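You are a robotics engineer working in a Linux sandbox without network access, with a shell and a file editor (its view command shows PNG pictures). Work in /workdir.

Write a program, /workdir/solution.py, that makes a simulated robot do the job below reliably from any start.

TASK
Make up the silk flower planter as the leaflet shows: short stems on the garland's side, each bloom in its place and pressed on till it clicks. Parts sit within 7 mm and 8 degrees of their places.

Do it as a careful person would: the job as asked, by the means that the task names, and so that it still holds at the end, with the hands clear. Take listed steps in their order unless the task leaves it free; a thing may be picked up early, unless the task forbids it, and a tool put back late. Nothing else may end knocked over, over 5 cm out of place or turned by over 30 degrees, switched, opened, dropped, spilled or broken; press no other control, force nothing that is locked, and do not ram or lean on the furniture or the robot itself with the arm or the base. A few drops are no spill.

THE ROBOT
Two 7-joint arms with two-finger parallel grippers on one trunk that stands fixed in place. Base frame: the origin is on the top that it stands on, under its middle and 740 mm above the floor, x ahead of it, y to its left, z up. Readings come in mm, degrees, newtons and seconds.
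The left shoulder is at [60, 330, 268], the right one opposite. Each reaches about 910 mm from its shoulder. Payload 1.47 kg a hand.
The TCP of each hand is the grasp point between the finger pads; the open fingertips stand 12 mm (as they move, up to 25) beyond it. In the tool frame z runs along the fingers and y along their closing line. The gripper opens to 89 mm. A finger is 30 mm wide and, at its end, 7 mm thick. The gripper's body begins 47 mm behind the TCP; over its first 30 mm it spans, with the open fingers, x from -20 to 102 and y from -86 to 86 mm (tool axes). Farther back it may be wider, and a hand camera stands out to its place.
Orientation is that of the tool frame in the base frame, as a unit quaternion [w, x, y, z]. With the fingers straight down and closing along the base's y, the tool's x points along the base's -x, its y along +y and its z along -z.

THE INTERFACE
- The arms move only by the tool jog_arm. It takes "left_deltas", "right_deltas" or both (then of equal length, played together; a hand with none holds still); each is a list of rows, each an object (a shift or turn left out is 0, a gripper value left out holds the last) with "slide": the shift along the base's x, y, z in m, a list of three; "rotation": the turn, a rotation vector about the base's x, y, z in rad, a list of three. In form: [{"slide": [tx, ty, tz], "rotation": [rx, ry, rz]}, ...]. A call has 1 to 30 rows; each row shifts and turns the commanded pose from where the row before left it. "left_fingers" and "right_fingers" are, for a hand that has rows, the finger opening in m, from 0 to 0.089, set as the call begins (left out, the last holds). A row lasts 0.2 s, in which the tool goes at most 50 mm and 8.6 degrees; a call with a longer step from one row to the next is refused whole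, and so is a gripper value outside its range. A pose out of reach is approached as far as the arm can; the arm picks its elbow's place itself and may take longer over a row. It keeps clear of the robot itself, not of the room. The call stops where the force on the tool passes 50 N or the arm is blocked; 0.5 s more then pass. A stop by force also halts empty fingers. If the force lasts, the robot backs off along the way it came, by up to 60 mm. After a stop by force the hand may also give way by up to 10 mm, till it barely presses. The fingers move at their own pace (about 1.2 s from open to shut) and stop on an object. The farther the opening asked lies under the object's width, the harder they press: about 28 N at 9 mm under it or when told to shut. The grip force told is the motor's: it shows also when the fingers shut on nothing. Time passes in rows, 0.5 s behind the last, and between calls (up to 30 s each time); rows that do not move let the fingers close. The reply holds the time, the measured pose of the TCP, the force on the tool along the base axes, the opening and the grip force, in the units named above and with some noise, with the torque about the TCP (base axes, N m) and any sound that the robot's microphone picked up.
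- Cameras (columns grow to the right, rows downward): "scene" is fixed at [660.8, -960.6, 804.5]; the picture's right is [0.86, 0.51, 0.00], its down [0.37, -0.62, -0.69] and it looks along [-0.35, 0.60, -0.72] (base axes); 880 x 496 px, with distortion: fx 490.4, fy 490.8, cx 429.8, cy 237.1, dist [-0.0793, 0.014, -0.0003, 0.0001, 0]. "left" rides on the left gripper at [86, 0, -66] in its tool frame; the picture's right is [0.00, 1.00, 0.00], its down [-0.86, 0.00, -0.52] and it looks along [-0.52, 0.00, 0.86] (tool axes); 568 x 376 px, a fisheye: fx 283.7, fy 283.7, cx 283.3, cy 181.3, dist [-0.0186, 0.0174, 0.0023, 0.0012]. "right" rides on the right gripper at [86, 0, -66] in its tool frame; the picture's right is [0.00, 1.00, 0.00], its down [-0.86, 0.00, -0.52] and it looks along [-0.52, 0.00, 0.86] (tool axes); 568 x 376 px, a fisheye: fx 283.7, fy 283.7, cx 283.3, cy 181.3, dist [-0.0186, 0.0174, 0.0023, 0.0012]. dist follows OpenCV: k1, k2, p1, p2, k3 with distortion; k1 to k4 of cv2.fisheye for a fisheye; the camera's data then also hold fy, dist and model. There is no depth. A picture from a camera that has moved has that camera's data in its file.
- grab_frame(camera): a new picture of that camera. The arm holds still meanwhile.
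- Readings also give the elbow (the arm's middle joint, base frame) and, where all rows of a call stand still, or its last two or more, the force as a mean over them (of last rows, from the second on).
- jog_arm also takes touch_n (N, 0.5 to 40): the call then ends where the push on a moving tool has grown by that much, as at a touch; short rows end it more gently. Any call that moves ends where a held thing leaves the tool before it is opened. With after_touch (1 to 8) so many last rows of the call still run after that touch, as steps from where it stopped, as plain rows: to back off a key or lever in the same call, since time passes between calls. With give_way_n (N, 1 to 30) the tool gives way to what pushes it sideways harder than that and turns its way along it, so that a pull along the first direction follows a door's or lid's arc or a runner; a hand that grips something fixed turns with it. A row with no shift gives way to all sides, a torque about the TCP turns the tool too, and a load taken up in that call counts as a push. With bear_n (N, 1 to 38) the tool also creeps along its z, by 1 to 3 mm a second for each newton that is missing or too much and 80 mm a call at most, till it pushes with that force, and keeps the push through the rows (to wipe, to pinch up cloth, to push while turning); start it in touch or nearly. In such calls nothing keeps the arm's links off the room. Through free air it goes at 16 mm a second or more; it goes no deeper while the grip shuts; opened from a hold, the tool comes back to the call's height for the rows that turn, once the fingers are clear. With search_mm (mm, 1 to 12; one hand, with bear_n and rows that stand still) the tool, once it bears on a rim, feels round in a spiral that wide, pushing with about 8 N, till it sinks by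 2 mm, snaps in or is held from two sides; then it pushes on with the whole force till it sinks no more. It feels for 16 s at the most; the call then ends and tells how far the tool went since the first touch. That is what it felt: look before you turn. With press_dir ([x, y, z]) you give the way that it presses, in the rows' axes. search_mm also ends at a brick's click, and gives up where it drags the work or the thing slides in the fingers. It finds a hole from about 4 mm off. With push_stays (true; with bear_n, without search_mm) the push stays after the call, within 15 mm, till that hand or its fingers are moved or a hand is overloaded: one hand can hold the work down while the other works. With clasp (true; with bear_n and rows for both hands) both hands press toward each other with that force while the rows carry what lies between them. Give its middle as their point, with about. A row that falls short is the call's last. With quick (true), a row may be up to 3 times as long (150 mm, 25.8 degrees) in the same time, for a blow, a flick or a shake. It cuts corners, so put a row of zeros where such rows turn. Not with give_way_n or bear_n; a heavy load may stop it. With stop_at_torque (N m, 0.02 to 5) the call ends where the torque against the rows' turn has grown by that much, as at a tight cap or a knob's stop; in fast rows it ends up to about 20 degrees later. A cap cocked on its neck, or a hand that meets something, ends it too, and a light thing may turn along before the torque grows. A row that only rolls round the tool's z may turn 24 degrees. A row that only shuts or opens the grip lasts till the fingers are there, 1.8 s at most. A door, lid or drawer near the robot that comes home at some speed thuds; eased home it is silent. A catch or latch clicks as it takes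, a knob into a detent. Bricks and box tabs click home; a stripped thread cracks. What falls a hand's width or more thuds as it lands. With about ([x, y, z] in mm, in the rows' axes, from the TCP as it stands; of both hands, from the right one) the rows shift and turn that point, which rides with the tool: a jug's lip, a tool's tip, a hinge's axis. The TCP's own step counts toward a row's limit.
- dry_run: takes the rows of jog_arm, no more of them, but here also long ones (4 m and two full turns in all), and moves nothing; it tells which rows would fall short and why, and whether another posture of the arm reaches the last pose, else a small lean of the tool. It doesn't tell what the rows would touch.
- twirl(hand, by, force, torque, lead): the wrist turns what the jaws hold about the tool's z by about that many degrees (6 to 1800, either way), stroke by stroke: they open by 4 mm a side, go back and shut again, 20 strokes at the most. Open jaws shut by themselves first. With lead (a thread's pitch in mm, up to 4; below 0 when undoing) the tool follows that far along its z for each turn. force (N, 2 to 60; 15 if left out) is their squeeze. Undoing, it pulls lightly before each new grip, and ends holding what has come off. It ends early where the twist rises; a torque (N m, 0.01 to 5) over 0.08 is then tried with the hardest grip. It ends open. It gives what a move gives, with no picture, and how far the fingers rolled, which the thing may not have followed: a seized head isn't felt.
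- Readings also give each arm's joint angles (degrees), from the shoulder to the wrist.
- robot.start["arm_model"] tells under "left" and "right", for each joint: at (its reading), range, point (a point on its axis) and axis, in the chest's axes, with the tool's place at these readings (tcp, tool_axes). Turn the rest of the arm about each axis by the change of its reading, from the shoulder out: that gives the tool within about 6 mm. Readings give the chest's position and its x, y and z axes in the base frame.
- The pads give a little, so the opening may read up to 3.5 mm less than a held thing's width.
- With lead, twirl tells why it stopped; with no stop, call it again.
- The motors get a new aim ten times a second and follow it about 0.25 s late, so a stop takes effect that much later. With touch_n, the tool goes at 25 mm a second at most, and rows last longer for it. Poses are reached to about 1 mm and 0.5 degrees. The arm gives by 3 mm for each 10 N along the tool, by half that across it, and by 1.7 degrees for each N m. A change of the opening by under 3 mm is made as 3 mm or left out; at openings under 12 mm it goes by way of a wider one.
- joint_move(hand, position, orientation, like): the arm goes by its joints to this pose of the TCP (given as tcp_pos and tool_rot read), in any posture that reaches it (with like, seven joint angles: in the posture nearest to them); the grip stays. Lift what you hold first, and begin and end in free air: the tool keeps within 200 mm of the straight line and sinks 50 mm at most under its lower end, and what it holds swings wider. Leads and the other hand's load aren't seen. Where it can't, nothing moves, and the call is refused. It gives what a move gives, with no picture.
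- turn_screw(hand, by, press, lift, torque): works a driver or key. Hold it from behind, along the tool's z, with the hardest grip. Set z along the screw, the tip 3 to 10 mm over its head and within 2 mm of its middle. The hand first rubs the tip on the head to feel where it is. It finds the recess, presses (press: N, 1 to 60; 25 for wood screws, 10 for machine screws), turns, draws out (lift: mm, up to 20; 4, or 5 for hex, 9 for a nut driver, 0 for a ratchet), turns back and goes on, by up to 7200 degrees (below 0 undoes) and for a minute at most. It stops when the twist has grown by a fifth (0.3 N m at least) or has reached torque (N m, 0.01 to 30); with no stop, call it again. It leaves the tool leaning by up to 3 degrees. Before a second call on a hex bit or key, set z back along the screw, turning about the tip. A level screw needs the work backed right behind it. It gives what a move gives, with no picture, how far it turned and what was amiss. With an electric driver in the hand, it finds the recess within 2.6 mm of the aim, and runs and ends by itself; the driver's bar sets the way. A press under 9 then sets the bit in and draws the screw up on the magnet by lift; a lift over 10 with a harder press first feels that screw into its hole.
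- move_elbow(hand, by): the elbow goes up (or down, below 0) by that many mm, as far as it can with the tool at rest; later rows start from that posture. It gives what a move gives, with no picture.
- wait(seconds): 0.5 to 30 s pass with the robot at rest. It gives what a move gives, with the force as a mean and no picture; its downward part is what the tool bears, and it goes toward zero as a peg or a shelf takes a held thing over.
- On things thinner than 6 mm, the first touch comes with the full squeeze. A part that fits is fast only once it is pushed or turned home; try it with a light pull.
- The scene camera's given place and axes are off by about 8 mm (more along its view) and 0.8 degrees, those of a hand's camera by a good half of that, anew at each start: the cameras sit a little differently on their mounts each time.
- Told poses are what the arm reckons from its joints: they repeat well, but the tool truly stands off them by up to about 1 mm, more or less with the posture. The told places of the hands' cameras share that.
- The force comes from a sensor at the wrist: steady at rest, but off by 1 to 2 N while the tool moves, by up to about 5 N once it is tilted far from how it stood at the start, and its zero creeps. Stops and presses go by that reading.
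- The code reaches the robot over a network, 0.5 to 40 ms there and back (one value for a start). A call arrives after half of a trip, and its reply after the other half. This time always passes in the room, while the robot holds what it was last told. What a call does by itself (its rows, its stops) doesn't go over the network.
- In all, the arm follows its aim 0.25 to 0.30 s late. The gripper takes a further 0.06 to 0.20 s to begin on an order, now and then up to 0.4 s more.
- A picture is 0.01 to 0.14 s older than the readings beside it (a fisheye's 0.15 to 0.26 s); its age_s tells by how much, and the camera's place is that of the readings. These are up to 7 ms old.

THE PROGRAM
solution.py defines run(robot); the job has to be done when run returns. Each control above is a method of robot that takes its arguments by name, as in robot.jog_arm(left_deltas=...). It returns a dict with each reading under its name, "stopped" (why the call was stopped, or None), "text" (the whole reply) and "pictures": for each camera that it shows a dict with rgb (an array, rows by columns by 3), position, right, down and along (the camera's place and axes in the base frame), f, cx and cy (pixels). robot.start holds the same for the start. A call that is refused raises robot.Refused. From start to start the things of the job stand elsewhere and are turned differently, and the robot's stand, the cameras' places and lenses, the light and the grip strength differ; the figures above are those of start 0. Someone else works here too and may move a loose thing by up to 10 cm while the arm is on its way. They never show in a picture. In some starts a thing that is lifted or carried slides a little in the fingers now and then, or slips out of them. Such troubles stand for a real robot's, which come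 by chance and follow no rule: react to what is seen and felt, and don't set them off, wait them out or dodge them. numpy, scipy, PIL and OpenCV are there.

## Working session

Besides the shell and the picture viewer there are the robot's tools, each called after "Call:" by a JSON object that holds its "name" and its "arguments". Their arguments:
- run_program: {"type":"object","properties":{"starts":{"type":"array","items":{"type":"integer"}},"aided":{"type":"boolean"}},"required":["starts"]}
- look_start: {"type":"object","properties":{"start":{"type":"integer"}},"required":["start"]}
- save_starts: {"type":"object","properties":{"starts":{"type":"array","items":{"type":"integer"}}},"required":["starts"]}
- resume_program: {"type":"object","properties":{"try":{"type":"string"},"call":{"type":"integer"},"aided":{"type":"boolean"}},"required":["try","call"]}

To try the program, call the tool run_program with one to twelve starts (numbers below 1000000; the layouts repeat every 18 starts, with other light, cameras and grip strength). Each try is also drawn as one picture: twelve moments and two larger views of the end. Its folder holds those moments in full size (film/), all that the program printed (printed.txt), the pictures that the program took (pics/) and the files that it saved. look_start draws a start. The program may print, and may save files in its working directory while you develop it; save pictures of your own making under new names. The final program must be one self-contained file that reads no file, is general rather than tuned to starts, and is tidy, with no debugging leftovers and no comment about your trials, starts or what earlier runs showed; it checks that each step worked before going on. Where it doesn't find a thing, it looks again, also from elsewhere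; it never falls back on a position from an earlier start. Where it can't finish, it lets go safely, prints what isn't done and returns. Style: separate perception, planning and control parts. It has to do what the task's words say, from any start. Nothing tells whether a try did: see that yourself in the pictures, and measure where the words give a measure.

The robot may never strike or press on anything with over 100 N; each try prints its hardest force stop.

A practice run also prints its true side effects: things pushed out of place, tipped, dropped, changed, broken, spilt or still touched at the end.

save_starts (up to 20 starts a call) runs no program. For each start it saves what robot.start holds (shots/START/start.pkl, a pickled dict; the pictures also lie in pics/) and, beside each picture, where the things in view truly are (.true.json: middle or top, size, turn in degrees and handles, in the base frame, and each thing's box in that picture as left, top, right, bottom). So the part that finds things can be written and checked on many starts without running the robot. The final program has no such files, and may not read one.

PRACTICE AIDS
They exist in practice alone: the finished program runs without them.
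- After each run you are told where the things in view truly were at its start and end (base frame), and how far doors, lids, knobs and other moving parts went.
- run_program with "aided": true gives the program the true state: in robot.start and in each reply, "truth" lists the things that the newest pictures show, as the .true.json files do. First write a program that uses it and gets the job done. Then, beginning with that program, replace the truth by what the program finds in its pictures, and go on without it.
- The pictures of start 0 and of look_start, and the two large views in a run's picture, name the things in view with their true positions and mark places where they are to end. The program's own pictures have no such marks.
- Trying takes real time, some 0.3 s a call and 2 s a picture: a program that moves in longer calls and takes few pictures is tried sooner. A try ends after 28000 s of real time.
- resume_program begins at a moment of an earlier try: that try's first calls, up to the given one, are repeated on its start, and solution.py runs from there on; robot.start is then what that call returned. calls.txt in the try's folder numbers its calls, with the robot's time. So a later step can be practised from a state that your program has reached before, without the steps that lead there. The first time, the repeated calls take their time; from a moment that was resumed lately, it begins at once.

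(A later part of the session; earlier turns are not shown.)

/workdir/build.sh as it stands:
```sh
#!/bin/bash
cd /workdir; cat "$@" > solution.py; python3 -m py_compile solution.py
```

Call:
{"name": "run_program", "arguments": {"starts": [145,147,148,151,153,158,159,160]}}

```text
start 145: the program ran to its end; ended at 1742 s after 1063 calls; force stops 0; side effects: none; picture: runs/067_start145/film.png
truly, at the start (base frame, mm): garland planter middle [322.0, -246.0, 26.0], turned -46.0 degrees; stem holder middle [411.0, -211.0, 31.0], turned -45.0 degrees; short stem middle [396.0, -51.0, 12.0], turned 151.0 degrees; long stem middle [311.0, -36.0, 11.0], turned 70.0 degrees; short stem middle [147.0, -93.0, 66.0], turned -45.0 degrees; long stem middle [138.0, -214.0, 11.0], turned -75.0 degrees; short stem middle [231.0, 16.0, 12.0], turned 129.0 degrees; long stem middle [296.0, 173.0, 14.0], turned -173.0 degrees; silk bloom middle [332.0, -389.0, 20.0], turned -20.0 degrees; silk bloom middle [621.0, -345.0, 20.0], turned -51.0 degrees; silk bloom middle [627.0, -542.0, 20.0], turned 14.0 degrees; silk bloom middle [497.0, -399.0, 30.0], turned -70.0 degrees; silk bloom middle [290.0, -327.0, 20.0], turned -129.0 degrees; silk bloom middle [441.0, -503.0, 20.0], turned -175.0 degrees; planter leaflet middle [549.0, 12.0, 133.0], turned -47.0 degrees; bloom board middle [545.0, -449.0, 12.0], turned -44.0 degrees
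truly, at the end (base frame, mm): garland planter middle [325.0, -245.0, 26.0], turned -46.0 degrees; stem holder middle [325.0, -246.0, 39.0], turned -46.0 degrees; short stem middle [299.0, -238.0, 87.0], turned 81.0 degrees; long stem middle [406.0, -311.0, 115.0], turned -176.0 degrees; short stem middle [244.0, -184.0, 87.0], turned -33.0 degrees; long stem middle [293.0, -194.0, 115.0], turned -110.0 degrees; short stem middle [356.0, -299.0, 87.0], turned 100.0 degrees; long stem middle [350.0, -246.0, 115.0], turned 99.0 degrees; silk bloom middle [240.0, -181.0, 160.0], turned 33.0 degrees; silk bloom middle [296.0, -190.0, 215.0], turned -65.0 degrees; silk bloom middle [298.0, -243.0, 160.0], turned 67.0 degrees; silk bloom middle [351.0, -251.0, 215.0], turned -142.0 degrees; silk bloom middle [355.0, -304.0, 160.0], turned -164.0 degrees; silk bloom middle [413.0, -312.0, 215.0], turned 165.0 degrees
Trouble: DROPPED white at [ 229. -235.  108.].
push left [ 221. -231.   21.] 111 [ 29. -52.   0.] [ 0.43 -0.26 -0.87] 74 770.0
Trouble: the white bloom could not be gripped where it lay, and has been pushed.
plan left white [ 244. -260.   20.] 52 wall 31 mount False hold 153 pick 105 to [373. -99.  27.] 0 845.4
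Trouble: DROPPED yellow at [ 365. -373.  113.].
Trouble: DROPPED purple at [ 357. -189.   92.].
plan right yellow [ 404. -450.   21.] 52 wall 83 mount True hold 5 pick 10 to [ 242. -179.  166.] 0 1333.6
Trouble: DROPPED yellow at [ 211. -217.   90.].
plan left yellow [ 173. -223.   13.] 180 wall 57 mount False hold 26 pick 83 to [213. 188.  20.] 52 1436.3
push right [ 173. -222.   13.] 180 [ 15. -58.   0.] [ 0.12 -0.48 -0.87] 38 1477.8
Trouble: the yellow bloom could not be gripped where it lay, and has been pushed.
plan right yellow [ 191. -271.   13.] 180 wall 77 mount False hold 17 pick 32 to [ 435. -610.   20.] 52 1573.2
plan right yellow [ 435. -610.   20.] 52 wall 245 mount True hold 0 pick 24 to [ 242. -179.  166.] 0 1645.0
The planter is made up.

start 147: the program ran to its end; ended at 2075 s after 1217 calls; force stops 0; side effects: none; picture: runs/067_start147/film.png
truly, at the start (base frame, mm): garland planter middle [352.0, 277.0, 26.0], turned -136.0 degrees; stem holder middle [417.0, 191.0, 31.0], turned -135.0 degrees; short stem middle [723.0, 430.0, 12.0], turned -51.0 degrees; long stem middle [734.0, 297.0, 8.0], turned -93.0 degrees; short stem middle [577.0, 343.0, 12.0], turned -163.0 degrees; long stem middle [381.0, 486.0, 11.0], turned -19.0 degrees; short stem middle [447.0, 540.0, 12.0], turned 22.0 degrees; long stem middle [259.0, 384.0, 11.0], turned 8.0 degrees; silk bloom middle [169.0, 182.0, 20.0], turned -69.0 degrees; silk bloom middle [272.0, -26.0, 20.0], turned 175.0 degrees; silk bloom middle [301.0, 65.0, 20.0], turned -59.0 degrees; silk bloom middle [42.0, 109.0, 20.0], turned -81.0 degrees; silk bloom middle [462.0, 115.0, 20.0], turned 135.0 degrees; silk bloom middle [183.0, -90.0, 20.0], turned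 159.0 degrees; planter leaflet middle [598.0, 35.0, 133.0], turned -137.0 degrees; stem block middle [534.0, 435.0, 18.0], turned -135.0 degrees
truly, at the end (base frame, mm): garland planter middle [353.0, 277.0, 26.0], turned -136.0 degrees; stem holder middle [352.0, 278.0, 39.0], turned -136.0 degrees; short stem middle [357.0, 300.0, 87.0], turned -78.0 degrees; long stem middle [289.0, 197.0, 115.0], turned 83.0 degrees; short stem middle [297.0, 241.0, 87.0], turned -80.0 degrees; long stem middle [345.0, 254.0, 115.0], turned 148.0 degrees; short stem middle [415.0, 358.0, 87.0], turned -100.0 degrees; long stem middle [406.0, 312.0, 115.0], turned 164.0 degrees; silk bloom middle [416.0, 362.0, 160.0], turned 74.0 degrees; silk bloom middle [413.0, 311.0, 215.0], turned -140.0 degrees; silk bloom middle [356.0, 307.0, 160.0], turned 91.0 degrees; silk bloom middle [349.0, 251.0, 215.0], turned 102.0 degrees; silk bloom middle [296.0, 246.0, 160.0], turned -51.0 degrees; silk bloom middle [289.0, 193.0, 215.0], turned 152.0 degrees
Trouble: the red bloom is no longer where it was seen.
Trouble: DROPPED white at [356. 198.  97.].
plan left white [357. 188.  20.] 45 wall 29 mount True hold 45 pick 75 to [351. 250. 221.] 0 837.5
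plan right red [ 99. -87.  22.] 87 wall 305 mount False hold 35 pick 16 to [ 122. -151.   20.] 52 926.4
plan left red [ 122. -151.   20.] 52 wall 347 mount True hold 5 pick 20 to [288. 193. 221.] 0 1004.1
Trouble: DROPPED yellow at [309. 322.  95.].
Trouble: DROPPED purple at [312. 325. 112.].
plan left purple [227. 339.  22.] 50 wall 93 mount False hold 88 pick 13 to [407. 581.  27.] 0 1474.3
plan right yellow [284. 350.  20.] 52 wall 61 mount False hold 5 pick 17 to [471. 199.  27.] 0 1637.9
Trouble: DROPPED yellow at [408. 248. 114.].
plan left yellow [421. 231.  23.] 87 wall 44 mount False hold 15 pick 21 to [472. 199.  27.] 0 1818.9
plan left yellow [445. 198.  23.] 83 wall 84 mount False hold 142 pick 18 to [472. 199.  27.] 0 1911.3
The planter is made up.

start 148: the program ran to its end; ended at 1698 s after 1019 calls; force stops 0; side effects: none; picture: runs/067_start148/film.png
truly, at the start (base frame, mm): garland planter middle [351.0, 265.0, 26.0], turned -133.0 degrees; stem holder middle [422.0, 156.0, 31.0], turned 32.0 degrees; short stem middle [205.0, 343.0, 12.0], turned 63.0 degrees; long stem middle [711.0, 435.0, 11.0], turned -148.0 degrees; short stem middle [606.0, 312.0, 12.0], turned -37.0 degrees; long stem middle [339.0, 489.0, 11.0], turned 54.0 degrees; short stem middle [487.0, 526.0, 12.0], turned 54.0 degrees; long stem middle [784.0, 345.0, 8.0], turned 50.0 degrees; silk bloom middle [169.0, 12.0, 30.0], turned 16.0 degrees; silk bloom middle [175.0, 181.0, 20.0], turned 167.0 degrees; silk bloom middle [238.0, -38.0, 20.0], turned -88.0 degrees; silk bloom middle [90.0, -46.0, 20.0], turned -105.0 degrees; silk bloom middle [297.0, 24.0, 20.0], turned 6.0 degrees; silk bloom middle [102.0, 141.0, 20.0], turned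 69.0 degrees; planter leaflet middle [543.0, 13.0, 133.0], turned -134.0 degrees; bloom board middle [166.0, 67.0, 12.0], turned -135.0 degrees
truly, at the end (base frame, mm): garland planter middle [351.0, 265.0, 26.0], turned -133.0 degrees; stem holder middle [351.0, 265.0, 39.0], turned 47.0 degrees; short stem middle [355.0, 286.0, 87.0], turned -78.0 degrees; long stem middle [346.0, 241.0, 115.0], turned 123.0 degrees; short stem middle [412.0, 348.0, 87.0], turned -79.0 degrees; long stem middle [402.0, 300.0, 115.0], turned 164.0 degrees; short stem middle [296.0, 225.0, 87.0], turned -79.0 degrees; long stem middle [287.0, 176.0, 115.0], turned -152.0 degrees; silk bloom middle [295.0, 230.0, 160.0], turned -83.0 degrees; silk bloom middle [291.0, 178.0, 215.0], turned -155.0 degrees; silk bloom middle [355.0, 289.0, 160.0], turned 155.0 degrees; silk bloom middle [350.0, 235.0, 215.0], turned -35.0 degrees; silk bloom middle [411.0, 352.0, 160.0], turned -158.0 degrees; silk bloom middle [408.0, 298.0, 215.0], turned 91.0 degrees
Trouble: DROPPED white at [286. 294. 112.].
Trouble: DROPPED yellow at [246. 239. 117.].
Trouble: DROPPED purple at [242. 247. 103.].
plan right purple [220. 234.  20.] 52 wall 37 mount False hold 36 pick 117 to [407. 132.  27.] 0 1180.6
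plan left yellow [196. 294.  13.] 180 wall 95 mount False hold 12 pick 7 to [439. 609.  20.] 52 1348.7
plan left yellow [439. 609.  20.] 52 wall 222 mount True hold 17 pick 9 to [298. 229. 166.] 0 1397.2
Trouble: DROPPED yellow at [277. 283. 105.].
plan left yellow [290. 296.  21.] 52 wall 29 mount False hold 105 pick 43 to [408. 578.  20.] 52 1506.3
plan left yellow [408. 578.  20.] 52 wall 189 mount True hold 17 pick 7 to [298. 229. 166.] 0 1602.6
The planter is made up.

start 151: the program ran to its end; ended at 1801 s after 1092 calls; force stops 0; side effects: none; picture: runs/067_start151/film.png
truly, at the start (base frame, mm): garland planter middle [339.0, 269.0, 26.0], turned -135.0 degrees; stem holder middle [381.0, 45.0, 31.0], turned -132.0 degrees; short stem middle [393.0, 519.0, 12.0], turned -85.0 degrees; long stem middle [466.0, 232.0, 11.0], turned 43.0 degrees; short stem middle [676.0, 281.0, 12.0], turned -69.0 degrees; long stem middle [404.0, 197.0, 11.0], turned 51.0 degrees; short stem middle [293.0, 370.0, 12.0], turned -146.0 degrees; long stem middle [472.0, 569.0, 11.0], turned 59.0 degrees; silk bloom middle [80.0, 158.0, 20.0], turned 125.0 degrees; silk bloom middle [211.0, 128.0, 30.0], turned -156.0 degrees; silk bloom middle [45.0, 86.0, 20.0], turned -74.0 degrees; silk bloom middle [164.0, 223.0, 20.0], turned -49.0 degrees; silk bloom middle [247.0, 287.0, 20.0], turned 76.0 degrees; silk bloom middle [148.0, -79.0, 20.0], turned -141.0 degrees; planter leaflet middle [634.0, 45.0, 133.0], turned -141.0 degrees; stem block middle [534.0, 435.0, 18.0], turned -135.0 degrees
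truly, at the end (base frame, mm): garland planter middle [340.0, 269.0, 26.0], turned -135.0 degrees; stem holder middle [338.0, 268.0, 39.0], turned -135.0 degrees; short stem middle [343.0, 290.0, 87.0], turned -79.0 degrees; long stem middle [273.0, 185.0, 115.0], turned 150.0 degrees; short stem middle [398.0, 351.0, 87.0], turned -126.0 degrees; long stem middle [334.0, 247.0, 115.0], turned 91.0 degrees; short stem middle [287.0, 235.0, 87.0], turned -11.0 degrees; long stem middle [391.0, 303.0, 115.0], turned 179.0 degrees; silk bloom middle [281.0, 238.0, 160.0], turned 90.0 degrees; silk bloom middle [398.0, 304.0, 215.0], turned -97.0 degrees; silk bloom middle [342.0, 294.0, 160.0], turned 61.0 degrees; silk bloom middle [335.0, 243.0, 215.0], turned -66.0 degrees; silk bloom middle [401.0, 354.0, 160.0], turned 91.0 degrees; silk bloom middle [280.0, 183.0, 215.0], turned -73.0 degrees
Trouble: the load has slipped out of the left hand.
Trouble: DROPPED white at [207. 218. 114.].
plan right white [148. 218.  13.] 180 wall 72 mount False hold 72 pick 44 to [282. -58.  20.] 52 814.0
plan right white [148. 218.  13.] 180 wall 72 mount False hold 82 pick 27 to [ 282. -122.   20.] 52 854.0
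plan left white [ 282. -122.   20.] 52 wall 268 mount True hold 0 pick 10 to [336. 240. 221.] 0 927.9
Trouble: DROPPED yellow at [386. 231.  99.].
Trouble: DROPPED purple at [344. 178.  91.].
plan right yellow [444. 193.  13.] 180 wall 89 mount False hold 17 pick 47 to [407. 132.  20.] 52 1389.4
plan right yellow [407. 132.  20.] 52 wall 106 mount True hold 22 pick 28 to [284. 235. 166.] 0 1481.2
Trouble: DROPPED yellow at [269. 280.  91.].
plan right yellow [257. 282.  21.] 52 wall 30 mount False hold 82 pick 61 to [472. 197.  20.] 52 1609.6
plan right yellow [472. 197.  20.] 52 wall 106 mount True hold 22 pick 8 to [284. 235. 166.] 0 1697.8
The planter is made up.

start 153: the program ran to its end; ended at 1570 s after 990 calls; force stops 0; side effects: none; picture: runs/067_start153/film.png
truly, at the start (base frame, mm): garland planter middle [278.0, -348.0, 26.0], turned 68.0 degrees; stem holder middle [475.0, -244.0, 31.0], turned -43.0 degrees; short stem middle [115.0, -69.0, 66.0], turned -43.0 degrees; long stem middle [133.0, 89.0, 11.0], turned 4.0 degrees; short stem middle [141.0, -208.0, 12.0], turned -65.0 degrees; long stem middle [298.0, 39.0, 8.0], turned -117.0 degrees; short stem middle [205.0, -154.0, 66.0], turned -43.0 degrees; long stem middle [342.0, 20.0, 11.0], turned -144.0 degrees; silk bloom middle [636.0, -368.0, 20.0], turned 147.0 degrees; silk bloom middle [393.0, -444.0, 20.0], turned -117.0 degrees; silk bloom middle [513.0, -463.0, 30.0], turned -88.0 degrees; silk bloom middle [509.0, -594.0, 20.0], turned 7.0 degrees; silk bloom middle [697.0, -493.0, 20.0], turned -160.0 degrees; silk bloom middle [670.0, -584.0, 20.0], turned -106.0 degrees; planter leaflet middle [622.0, -35.0, 133.0], turned -49.0 degrees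; bloom board middle [582.0, -502.0, 12.0], turned -50.0 degrees
truly, at the end (base frame, mm): garland planter middle [280.0, -348.0, 26.0], turned 68.0 degrees; stem holder middle [278.0, -348.0, 39.0], turned -112.0 degrees; short stem middle [284.0, -377.0, 87.0], turned -110.0 degrees; long stem middle [300.0, -245.0, 115.0], turned -167.0 degrees; short stem middle [250.0, -450.0, 87.0], turned 168.0 degrees; long stem middle [238.0, -403.0, 115.0], turned -142.0 degrees; short stem middle [316.0, -300.0, 87.0], turned -109.0 degrees; long stem middle [268.0, -326.0, 115.0], turned -127.0 degrees; silk bloom middle [319.0, -297.0, 160.0], turned 21.0 degrees; silk bloom middle [307.0, -244.0, 215.0], turned -117.0 degrees; silk bloom middle [285.0, -373.0, 160.0], turned 143.0 degrees; silk bloom middle [271.0, -323.0, 215.0], turned 125.0 degrees; silk bloom middle [255.0, -452.0, 160.0], turned 146.0 degrees; silk bloom middle [245.0, -401.0, 215.0], turned 102.0 degrees
Trouble: DROPPED white at [ 192. -391.   90.].
plan right white [ 168. -455.   20.] 48 wall 27 mount True hold 12 pick 37 to [ 273. -323.  221.] 0 748.0
Trouble: the red bloom is no longer where it was seen.
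plan right red [ 758. -592.   22.] 61 wall 497 mount False hold 35 pick 10 to [ 471. -645.   20.] 52 915.7
plan right red [ 471. -645.   20.] 52 wall 259 mount True hold 0 pick 5 to [ 240. -401.  221.] 0 1008.4
Trouble: DROPPED yellow at [ 357. -325.   93.].
Trouble: DROPPED purple at [ 302. -461.   97.].
Trouble: DROPPED yellow at [ 314. -425.   84.].
plan right yellow [ 349. -514.   21.] 49 wall 88 mount True hold 0 pick 11 to [ 254. -452.  167.] 0 1488.5
The planter is made up.

start 158: the program ran to its end; ended at 1683 s after 1018 calls; force stops 0; side effects: none; picture: runs/067_start158/film.png
truly, at the start (base frame, mm): garland planter middle [389.0, -307.0, 26.0], turned 134.0 degrees; stem holder middle [384.0, -104.0, 31.0], turned -59.0 degrees; short stem middle [119.0, -159.0, 9.0], turned 66.0 degrees; long stem middle [18.0, -135.0, 8.0], turned 1.0 degrees; short stem middle [197.0, -390.0, 9.0], turned 155.0 degrees; long stem middle [204.0, 36.0, 11.0], turned 134.0 degrees; short stem middle [250.0, -441.0, 9.0], turned -131.0 degrees; long stem middle [525.0, -227.0, 11.0], turned -167.0 degrees; silk bloom middle [605.0, -636.0, 20.0], turned -89.0 degrees; silk bloom middle [554.0, -313.0, 20.0], turned 154.0 degrees; silk bloom middle [677.0, -414.0, 20.0], turned 78.0 degrees; silk bloom middle [697.0, -499.0, 20.0], turned -46.0 degrees; silk bloom middle [414.0, -465.0, 20.0], turned 61.0 degrees; silk bloom middle [513.0, -468.0, 30.0], turned 105.0 degrees; planter leaflet middle [544.0, 36.0, 133.0], turned -45.0 degrees; bloom board middle [569.0, -470.0, 12.0], turned -45.0 degrees
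truly, at the end (base frame, mm): garland planter middle [390.0, -307.0, 26.0], turned 135.0 degrees; stem holder middle [388.0, -307.0, 39.0], turned -45.0 degrees; short stem middle [410.0, -310.0, 87.0], turned 170.0 degrees; long stem middle [298.0, -241.0, 115.0], turned 149.0 degrees; short stem middle [356.0, -255.0, 87.0], turned -80.0 degrees; long stem middle [358.0, -306.0, 115.0], turned -140.0 degrees; short stem middle [470.0, -366.0, 87.0], turned 124.0 degrees; long stem middle [416.0, -365.0, 115.0], turned -159.0 degrees; silk bloom middle [473.0, -370.0, 160.0], turned -165.0 degrees; silk bloom middle [420.0, -363.0, 215.0], turned 154.0 degrees; silk bloom middle [414.0, -311.0, 160.0], turned 106.0 degrees; silk bloom middle [361.0, -303.0, 215.0], turned -110.0 degrees; silk bloom middle [356.0, -251.0, 160.0], turned -119.0 degrees; silk bloom middle [302.0, -244.0, 215.0], turned 151.0 degrees
Trouble: DROPPED white at [ 360. -183.   95.].
plan right white [ 352. -158.   20.] 49 wall 40 mount True hold 17 pick 26 to [ 365. -303.  221.] 0 861.1
Trouble: DROPPED yellow at [ 282. -285.   86.].
Trouble: DROPPED purple at [ 452. -288.   98.].
plan left purple [ 457. -279.   21.] 52 wall 30 mount True hold 27 pick 127 to [ 415. -312.  166.] 0 1260.0
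plan right yellow [ 285. -351.   13.] 180 wall 66 mount False hold 12 pick 12 to [ 409. -581.   20.] 52 1339.8
plan right yellow [ 409. -581.   20.] 52 wall 158 mount True hold 12 pick 11 to [ 357. -252.  166.] 0 1415.2
Trouble: DROPPED yellow at [ 363. -186.   97.].
plan left yellow [ 368. -191.   20.] 53 wall 29 mount False hold 153 pick 44 to [ 536. -263.   27.] 0 1521.9
The planter is made up.

start 159: the program ran to its end; ended at 1834 s after 1105 calls; force stops 0; side effects: none; picture: runs/067_start159/film.png
truly, at the start (base frame, mm): garland planter middle [331.0, 255.0, 26.0], turned -133.0 degrees; stem holder middle [417.0, 191.0, 31.0], turned -135.0 degrees; short stem middle [539.0, 306.0, 12.0], turned 80.0 degrees; long stem middle [601.0, 279.0, 11.0], turned -147.0 degrees; short stem middle [678.0, 452.0, 9.0], turned 135.0 degrees; long stem middle [646.0, 372.0, 8.0], turned 142.0 degrees; short stem middle [472.0, 556.0, 12.0], turned 31.0 degrees; long stem middle [305.0, 464.0, 11.0], turned -165.0 degrees; silk bloom middle [273.0, 69.0, 20.0], turned -15.0 degrees; silk bloom middle [260.0, -24.0, 20.0], turned 177.0 degrees; silk bloom middle [100.0, -70.0, 20.0], turned -70.0 degrees; silk bloom middle [400.0, 69.0, 20.0], turned 68.0 degrees; silk bloom middle [174.0, 246.0, 20.0], turned -120.0 degrees; planter leaflet middle [580.0, 36.0, 133.0], turned -137.0 degrees; stem block middle [534.0, 435.0, 18.0], turned -135.0 degrees; bloom board middle [166.0, 67.0, 12.0], turned -135.0 degrees
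truly, at the end (base frame, mm): garland planter middle [332.0, 255.0, 26.0], turned -134.0 degrees; stem holder middle [330.0, 255.0, 39.0], turned -134.0 degrees; short stem middle [277.0, 217.0, 87.0], turned -65.0 degrees; long stem middle [382.0, 290.0, 115.0], turned 173.0 degrees; short stem middle [330.0, 277.0, 87.0], turned -127.0 degrees; long stem middle [323.0, 229.0, 115.0], turned 168.0 degrees; short stem middle [391.0, 339.0, 87.0], turned -101.0 degrees; long stem middle [270.0, 171.0, 115.0], turned 96.0 degrees; silk bloom middle [274.0, 223.0, 160.0], turned 129.0 degrees; silk bloom middle [390.0, 291.0, 215.0], turned -137.0 degrees; silk bloom middle [333.0, 281.0, 160.0], turned -34.0 degrees; silk bloom middle [327.0, 228.0, 215.0], turned -173.0 degrees; silk bloom middle [393.0, 344.0, 160.0], turned 105.0 degrees; silk bloom middle [272.0, 165.0, 215.0], turned -51.0 degrees
Trouble: DROPPED white at [311. 323. 118.].
plan left white [311. 335.  22.] 49 wall 32 mount True hold 27 pick 63 to [329. 229. 222.] 0 733.2
plan left white [311. 334.  21.] 52 wall 32 mount False hold 153 pick 29 to [410. 581.  27.] 0 779.7
Trouble: DROPPED yellow at [336. 167. 103.].
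Trouble: DROPPED purple at [379. 208.  89.].
plan right purple [381. 198.  21.] 48 wall 37 mount False hold 27 pick 43 to [247. -90.  27.] 0 1198.8
plan left yellow [427. 152.  21.] 52 wall 102 mount True hold 17 pick 10 to [278. 220. 166.] 0 1395.4
Trouble: DROPPED yellow at [361. 200. 108.].
plan left yellow [504. 120.  21.] 52 wall 180 mount False hold 142 pick 26 to [471. 197.  27.] 0 1515.8
Trouble: the yellow bloom can't be brought to its place as it is held.
The planter is made up.

start 160: the program ran to its end; ended at 2182 s after 1363 calls; force stops 0; side effects: none; picture: runs/067_start160/film.png
truly, at the start (base frame, mm): garland planter middle [339.0, 269.0, 26.0], turned -135.0 degrees; stem holder middle [397.0, 185.0, 31.0], turned -134.0 degrees; short stem middle [278.0, 334.0, 12.0], turned 59.0 degrees; long stem middle [438.0, 553.0, 14.0], turned -122.0 degrees; short stem middle [373.0, 547.0, 9.0], turned 12.0 degrees; long stem middle [553.0, 409.0, 94.0], turned -135.0 degrees; short stem middle [529.0, 172.0, 12.0], turned 60.0 degrees; long stem middle [635.0, 329.0, 11.0], turned -170.0 degrees; silk bloom middle [216.0, 126.0, 30.0], turned -132.0 degrees; silk bloom middle [167.0, 226.0, 20.0], turned -55.0 degrees; silk bloom middle [297.0, 38.0, 20.0], turned 66.0 degrees; silk bloom middle [114.0, 148.0, 20.0], turned 129.0 degrees; silk bloom middle [187.0, -61.0, 20.0], turned 58.0 degrees; silk bloom middle [79.0, 81.0, 20.0], turned -78.0 degrees; planter leaflet middle [618.0, 27.0, 133.0], turned -140.0 degrees; bloom board middle [166.0, 67.0, 12.0], turned -135.0 degrees
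truly, at the end (base frame, mm): garland planter middle [340.0, 269.0, 26.0], turned -135.0 degrees; stem holder middle [341.0, 269.0, 39.0], turned -135.0 degrees; short stem middle [285.0, 230.0, 87.0], turned -101.0 degrees; long stem middle [399.0, 302.0, 115.0], turned -13.0 degrees; short stem middle [342.0, 291.0, 87.0], turned -123.0 degrees; long stem middle [273.0, 182.0, 114.0], turned -159.0 degrees; short stem middle [400.0, 351.0, 87.0], turned -124.0 degrees; long stem middle [332.0, 245.0, 114.0], turned 156.0 degrees; silk bloom middle [285.0, 235.0, 160.0], turned 179.0 degrees; silk bloom middle [393.0, 304.0, 215.0], turned 61.0 degrees; silk bloom middle [345.0, 295.0, 160.0], turned -168.0 degrees; silk bloom middle [334.0, 245.0, 215.0], turned -159.0 degrees; silk bloom middle [401.0, 356.0, 160.0], turned -156.0 degrees; silk bloom middle [276.0, 186.0, 215.0], turned 117.0 degrees
Trouble: the long stem does not go in.
Trouble: DROPPED white at [379. 212.  91.].
plan right white [376. 205.  21.] 52 wall 34 mount True hold 40 pick 41 to [338. 244. 222.] 0 863.1
Trouble: DROPPED yellow at [434. 277.  81.].
Trouble: the load has slipped out of the left hand.
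plan right yellow [370. -12.  13.] 180 wall 187 mount False hold 12 pick 16 to [ 277. -121.   20.] 52 1205.0
plan left yellow [ 277. -121.   20.] 52 wall 269 mount True hold 0 pick 21 to [404. 353. 166.] 0 1266.5
Trouble: DROPPED purple at [322. 334. 102.].
plan left purple [320. 343.  23.] 55 wall 27 mount False hold 142 pick 47 to [499. 165.  27.] 0 1435.7
plan left yellow [467. 297.  24.] 81 wall 34 mount True hold 30 pick 89 to [285. 236. 166.] 0 1623.3
Trouble: DROPPED yellow at [263. 282.  97.].
plan left yellow [252. 274.  21.] 55 wall 27 mount False hold 37 pick 146 to [405. 133.  20.] 52 1801.4
plan right yellow [405. 133.  20.] 52 wall 105 mount True hold 22 pick 26 to [285. 236. 166.] 0 1896.2
Trouble: the yellow bloom does not click.
The planter is made up.
```

```bash
cd /workdir && ./build.sh src/*.py && rm -rf src_bak15 && cp -r src src_bak15 && diff -ru src_bak14 src_bak15 | grep -v '^diff' ; awk 'length>120' solution.py | wc -l; grep -nE "print\(|open\(|pickle|truth|DROPPED" solution.py; md5sum solution.py; wc -l solution.py; cat tmp/meas_p.py
```

```text
--- src_bak14/e_find.py	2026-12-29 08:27:24.703178557 +0000
+++ src_bak15/e_find.py	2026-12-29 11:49:57.588565780 +0000
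@@ -181,7 +181,8 @@
     fits = [fit(Part(bloom.kind, at - BLOOM_WAIST * axis, axis), views, walls, doubt, reaches=(5, 3, 2))
             for at, axis, doubt in starts]
     fits = fits[:3] + [(seen, share) for seen, share in fits[3:] if 9 < seen.lean < 165]
-    return max(fits, key=lambda found: found[1] + 0.4 * merit(found[0].middle, found[0].axis[None])[0])
+    seen, share = max(fits, key=lambda found: found[1] + 0.4 * merit(found[0].middle, found[0].axis[None])[0])
+    return seen.placed(Pose(max(ground + BLOOM_RESTS[UPSIDE_DOWN] - seen.middle[2], 0) * UP)), share
 
 
 def study_holder(holder, views, walls=()):
--- src_bak14/p_grasp.py	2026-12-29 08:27:24.703199487 +0000
+++ src_bak15/p_grasp.py	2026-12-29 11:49:57.588589200 +0000
@@ -62,22 +62,24 @@
     hold is less sure, and is for mounting where room is short.
 
     One that is upside down is best held from far aside, so that it can be laid on its side. One that lies in a corner
-    may have to be taken askew, between its face and its socket."""
+    may have to be taken askew, between its face and its socket, or else by the very ends of the pads."""
     families, leans = [], [(slant, 0) for slant in (30, 37, 22, 44, 12)]
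     if bloom.overturned:
-        leans = [] if mounting else [(slant, 0) for slant in (-141, 116, -146, 165, 145, -165)]
+        leans = [] if mounting else [(slant, 0) for slant in (-141, 116, -146, -155, 145, -165)]
     elif not mounting:
         leans += [(slant, 0) for slant in (60, -15, 80, -40)]
         askew = [*itertools.product((50, 75, 25, -35), (-25, 25)), *itertools.product((15, 40, -20, 65), (-48, 48)),
                  *itertools.product((25, 0.1, -25), (-60, 60))]
         leans += askew * bool(bloom.lean > 25)
-    for number, (slant, skew) in enumerate(leans):
+    corner = [(inset - FINGER_HALF_WIDTH, inset, opening) for inset in (11, 7) for opening in (62, 53)]
+    ends = [(-4, 5, 53), (0, 5, 53), (5, 4.5, 53)]
+    for (number, (slant, skew)), grips in itertools.product(enumerate(leans), [corner] + [ends] * (not mounting)):
         axis = turn((0, 1, 0), slant) @ turn((1, 0, 0), skew) @ -UP
         least = 5 * min(number, 9) + abs(skew) + 25 * (mounting and slant < 20)
         families.append([])
-        for inset, opening in itertools.product((11, 7), (62, 53)):
-            point = np.array([(inset - FINGER_HALF_WIDTH) * np.sign(slant), 0, fingertip(BLOOM_WIDTH) - inset])
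-            cost = least + 3 * (11 - inset) + 1.5 * (62 - opening)
+        for across, inset, opening in grips:
+            point = np.array([across * np.sign(slant), 0, fingertip(BLOOM_WIDTH) - inset])
+            cost = least + 3 * (11 - inset) + 20 * max(7 - inset, 0) + 1.5 * (62 - opening)
             families[-1].append(Hold(Part(bloom.kind, point - BLOOM_WAIST * axis, axis), opening, 33, cost))
     return families
 
@@ -124,6 +126,7 @@
 
 
 HOVER = 65.0
+SHOVE_OPENING = 12.0
 LEAST_GAP, TIGHT_GAP, GOOD_GAP, TABLE_GAP = 1.0, 3.0, 12.0, 1.2
 
 
@@ -167,7 +170,7 @@
 def visits(room, hold, thing, rise):
     """The visits at which the gripper stays clear of the room (less the table). The load is free so high above.
 
-    A stem may graze what it lies against."""
+    A stem or a fallen bloom may graze what it lies against."""
     spheres = hand_spheres(hold.opening)
     goals = free_goals(room + KEEP_OUT, spheres, hold.tool_poses(thing))
     if not goals:
@@ -181,7 +184,7 @@
         ways = [[UP - goal.R[2, 1] * goal.R[:, 1] for goal in goals]]
     asides, open_costs = ways_out(room + KEEP_OUT, spheres, goals, ways)
     load, at_rest = hold.load.spheres(), thing.spheres()
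-    if thing.kind in STEM_LENGTH:
+    if thing.kind in STEM_LENGTH or thing.kind in BLOOMS and thing.foot[2] < STEM_LENGTH["short"]:
         load[:, 3] -= np.maximum(TIGHT_GAP - clearance(room, at_rest[:, :3], at_rest[:, 3]), 0)
     loaded = np.vstack([hand_spheres(hold.squeeze + 9), load])
     alofts, load_costs = ways_out(room, loaded, aboves, [UP, back + UP, level(back) + 0.3 * UP])
@@ -239,6 +242,28 @@
     return visits(room, hold, drop, sunk(drop) + 14)
 
 
+def shove_visits(room, bloom, way):
+    """Visits at which the nearly shut fingers come down behind a bloom and go on along the table by the way."""
+    spheres, goals, forward = hand_spheres(SHOVE_OPENING), [], unit(way)
+    for slant, yaw in itertools.product((15, 30, 45, 60), range(0, 360, 30)):
+        axes = turn(UP, bearing(way) + yaw) @ turn((0, 1, 0), 180 + slant)
+        centres = spheres[:, :3] @ axes.T
+        lift = 4 - (centres[:, 2] - spheres[:, 3]).min()
+        tips = level(centres[centres[:, 2] + lift < BLOOM_WAIST])
+        behind = ((tips - tips.mean(0)) @ forward).max() + BLOOM_WIDTH / 2 + 8
+        start = Pose(level(bloom.middle) - tips.mean(0) - behind * forward + lift * UP, axes)
+        if axes[:, 2] @ forward > -0.3:
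+            goals += [start.shifted(offset * np.cross(UP, forward)) for offset in (0, -12, 12)]
+    goals = free_goals(room + KEEP_OUT + bloom.solids(), spheres, goals)
+    if not goals:
+        return []
+    back = -np.array([goal.R[:, 2] for goal in goals])
+    asides, costs = ways_out(room + KEEP_OUT + bloom.solids(), spheres, goals, [back, UP])
+    costs += tightness(sweep(room + KEEP_OUT, spheres, goals, np.tile(way, (len(goals), 1))))
+    return [Visit(goal, goal.shifted(aside), *[goal.shifted(way)] * 2, cost + 20 * abs(goal.R[:, 1] @ forward))
+            for goal, aside, cost in zip(goals, asides, costs) if np.isfinite(cost)]
+
+
 def wary(visit, misses):
     """The visit, at a higher cost if grips like its own have failed."""
     alike = sum(np.all(np.array(visit.goal.gap(miss)) < (7, 20)) for miss in misses)
@@ -429,6 +454,21 @@
             return []
         return sorted(near, key=lambda part: not self.can_take(thing, [part]))
 
+    def shove(self, bloom):
+        """The hand and the visit that push a bloom to where it can be taken; None if there are none."""
+        room, yaw = self.scene.room([bloom]), bearing(self.scene.holder.pose.R[:, 0])
+        ways = np.multiply.outer((60, 100, 140), heading(yaw + np.arange(0, 360, 15))).reshape(-1, 3)
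+        tracks = bloom.middle + np.multiply.outer(np.linspace(0, 1, 12), ways)
+        gaps = clearance(room + self.scene.fixtures, tracks, BLOOM_WIDTH / 2)
+        free = (gaps.min(0) > np.minimum(gaps[0] - 3, 3)) & self.scene.table.holds(tracks[-1], 70)
+        for k in sorted(np.flatnonzero(free), key=lambda k: 0.1 * norm(ways[k]) - gaps[-1, k]):
+            options = shove_visits(room, bloom, ways[k])
+            for hand, (space, here) in self.stations.items():
+                visit = best_visit(space.opened(SHOVE_OPENING).among(room + [TABLE_TOP]), here, options, picking=True)
+                if visit and self.can_take(bloom.placed(Pose(ways[k] - 20 * unit(ways[k]))), [bloom]):
+                    return hand, visit
+        return None
+
     def next_move(self, kind, place):
         """A transfer to the place or else one that prepares it: of a part to a handier spot, or out of the way.
 
--- src_bak14/s_job.py	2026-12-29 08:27:24.703244677 +0000
+++ src_bak15/s_job.py	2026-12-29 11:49:57.588636370 +0000
@@ -49,6 +49,8 @@
             for hand in (other(self.hand), self.hand):
                 self.refine_camera(hand)
         hole, plan = self.choose(step)
+        if plan is None:
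+            return self.dislodge(step)
         plan = self.pick(plan)
         if plan and plan.mounting:
             self.put_home(plan, hole)
@@ -56,7 +58,7 @@
             self.set_down([plan.place])
 
     def choose(self, step):
-        """The hole to work toward, the farthest first, and the transfer to make for it."""
+        """The hole to work toward, the farthest first, and the transfer to make for it, if there is any."""
         places = {hole: self.scene.place(hole, kind) for hole, kind in step.items()}
         shoulder = self.rig.arms[self.nearest_hand()].shoulder
         for hole in sorted(places, key=lambda hole: -norm(places[hole].middle - shoulder)):
@@ -65,7 +67,16 @@
                 return hole, plan
         if self.scene.unseen():
             raise Trouble("not found: " + ", ".join(self.scene.unseen()))
-        raise Trouble(f"no way is found to bring {name(places[hole])} to its place")
+        return None, None
+
+    def dislodge(self, step):
+        """Push a bloom that the step needs out of a corner in which it can't be gripped."""
+        for bloom in self.scene.loose:
+            shove = bloom.kind in BLOOMS and bloom.kind in step.values() and self.planner().shove(bloom)
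+            if shove:
+                self.push(bloom, *shove)
+                raise Trouble(f"{name(bloom)} could not be gripped where it lay, and has been pushed")
+        raise Trouble("no way is found to mount: " + ", ".join(step.values()))
 
     def check_result(self):
         """Look the finished planter over from both ends of its front."""
@@ -343,6 +354,22 @@
             rig.fingers(hand, self.hold.opening)
             raise Trouble(f"the fingers closed to {width:.0f} mm on {name(thing)}")
 
+    def push(self, bloom, hand, visit):
+        """Push in light strokes, as the fingers may wedge the bloom against the table; stop where a force lasts."""
+        rig = self.rig
+        self.use(hand)
+        rig.fingers(hand, SHOVE_OPENING)
+        rig.travel(self.space(), visit.posture)
+        self.scene.confirm([rig.photo(hand)], bloom.middle)
+        self.way_back = [visit.aside]
+        rig.glide(hand, visit.goal, touch=5.0)
+        self.way_back.append(visit.goal)
+        idle = rig.force(hand)
+        for _ in range(15):
+            if rig.feel(hand, visit.above, 4.0) < 3 or norm(rig.force(hand) - idle) > 5:
+                break
+        self.withdraw()
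+
     def withdraw(self):
         while self.way_back:
             self.rig.glide(self.hand, self.way_back.pop(), touch=12.0)
0
2568:                print(f"Trouble: {trouble}.")
2632:            print(f"The hand stays where it is: {trouble}.")
2635:        print(f"Not done: {undone}." if undone else "The planter is made up.")
4c6cb7b4d415471ab0ad869d5805625b  solution.py
3104 solution.py
import numpy as np,sys
H=np.array([(x,-16.0*(-1)**i) for i,x in enumerate(np.linspace(-105,105,6))])
for line in open(sys.argv[1]):
    v=[float(x) for x in line.split()]; s,px,py,pyaw,hx,hy=v[:6]; B=np.array(v[6:]).reshape(-1,3); a=np.radians(pyaw); R=np.array([[np.cos(a),-np.sin(a)],[np.sin(a),np.cos(a)]])
    L=(B[:,:2]-[px,py])@R; k=np.argmin(np.linalg.norm(L[:,None]-H,axis=2),1); d=np.linalg.norm(L-H[k],axis=1)
    ok=sorted(k)==list(range(6)) and all((z==160)==(i%2==0) for z,i in zip(B[:,2],k))
    print(int(s),'rows right' if ok else 'WRONG','holder off %.1f'%np.hypot(px-hx,py-hy),'bloom offsets',d[np.argsort(k)].round(1),'colours by list order',[int(i) for i in k])
```

```bash
cd /workdir; md5sum solution.py; cat src/*.py | md5sum; wc -l solution.py; ls; cat tmp/meas_p.py
```

```text
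4c6cb7b4d415471ab0ad869d5805625b  solution.py
4c6cb7b4d415471ab0ad869d5805625b  -
3104 solution.py
__pycache__
build.sh
pics
runs
shots
solution.py
src
src_bak1
src_bak10
src_bak11
src_bak12
src_bak13
src_bak14
src_bak15
src_bak2
src_bak3
src_bak4
src_bak5
src_bak6
src_bak7
src_bak8
src_bak9
start0
tmp
import numpy as np,sys
H=np.array([(x,-16.0*(-1)**i) for i,x in enumerate(np.linspace(-105,105,6))])
for line in open(sys.argv[1]):
    v=[float(x) for x in line.split()]; s,px,py,pyaw,hx,hy=v[:6]; B=np.array(v[6:]).reshape(-1,3); a=np.radians(pyaw); R=np.array([[np.cos(a),-np.sin(a)],[np.sin(a),np.cos(a)]])
    L=(B[:,:2]-[px,py])@R; k=np.argmin(np.linalg.norm(L[:,None]-H,axis=2),1); d=np.linalg.norm(L-H[k],axis=1)
    ok=sorted(k)==list(range(6)) and all((z==160)==(i%2==0) for z,i in zip(B[:,2],k))
    print(int(s),'rows right' if ok else 'WRONG','holder off %.1f'%np.hypot(px-hx,py-hy),'bloom offsets',d[np.argsort(k)].round(1),'colours by list order',[int(i) for i in k])
```

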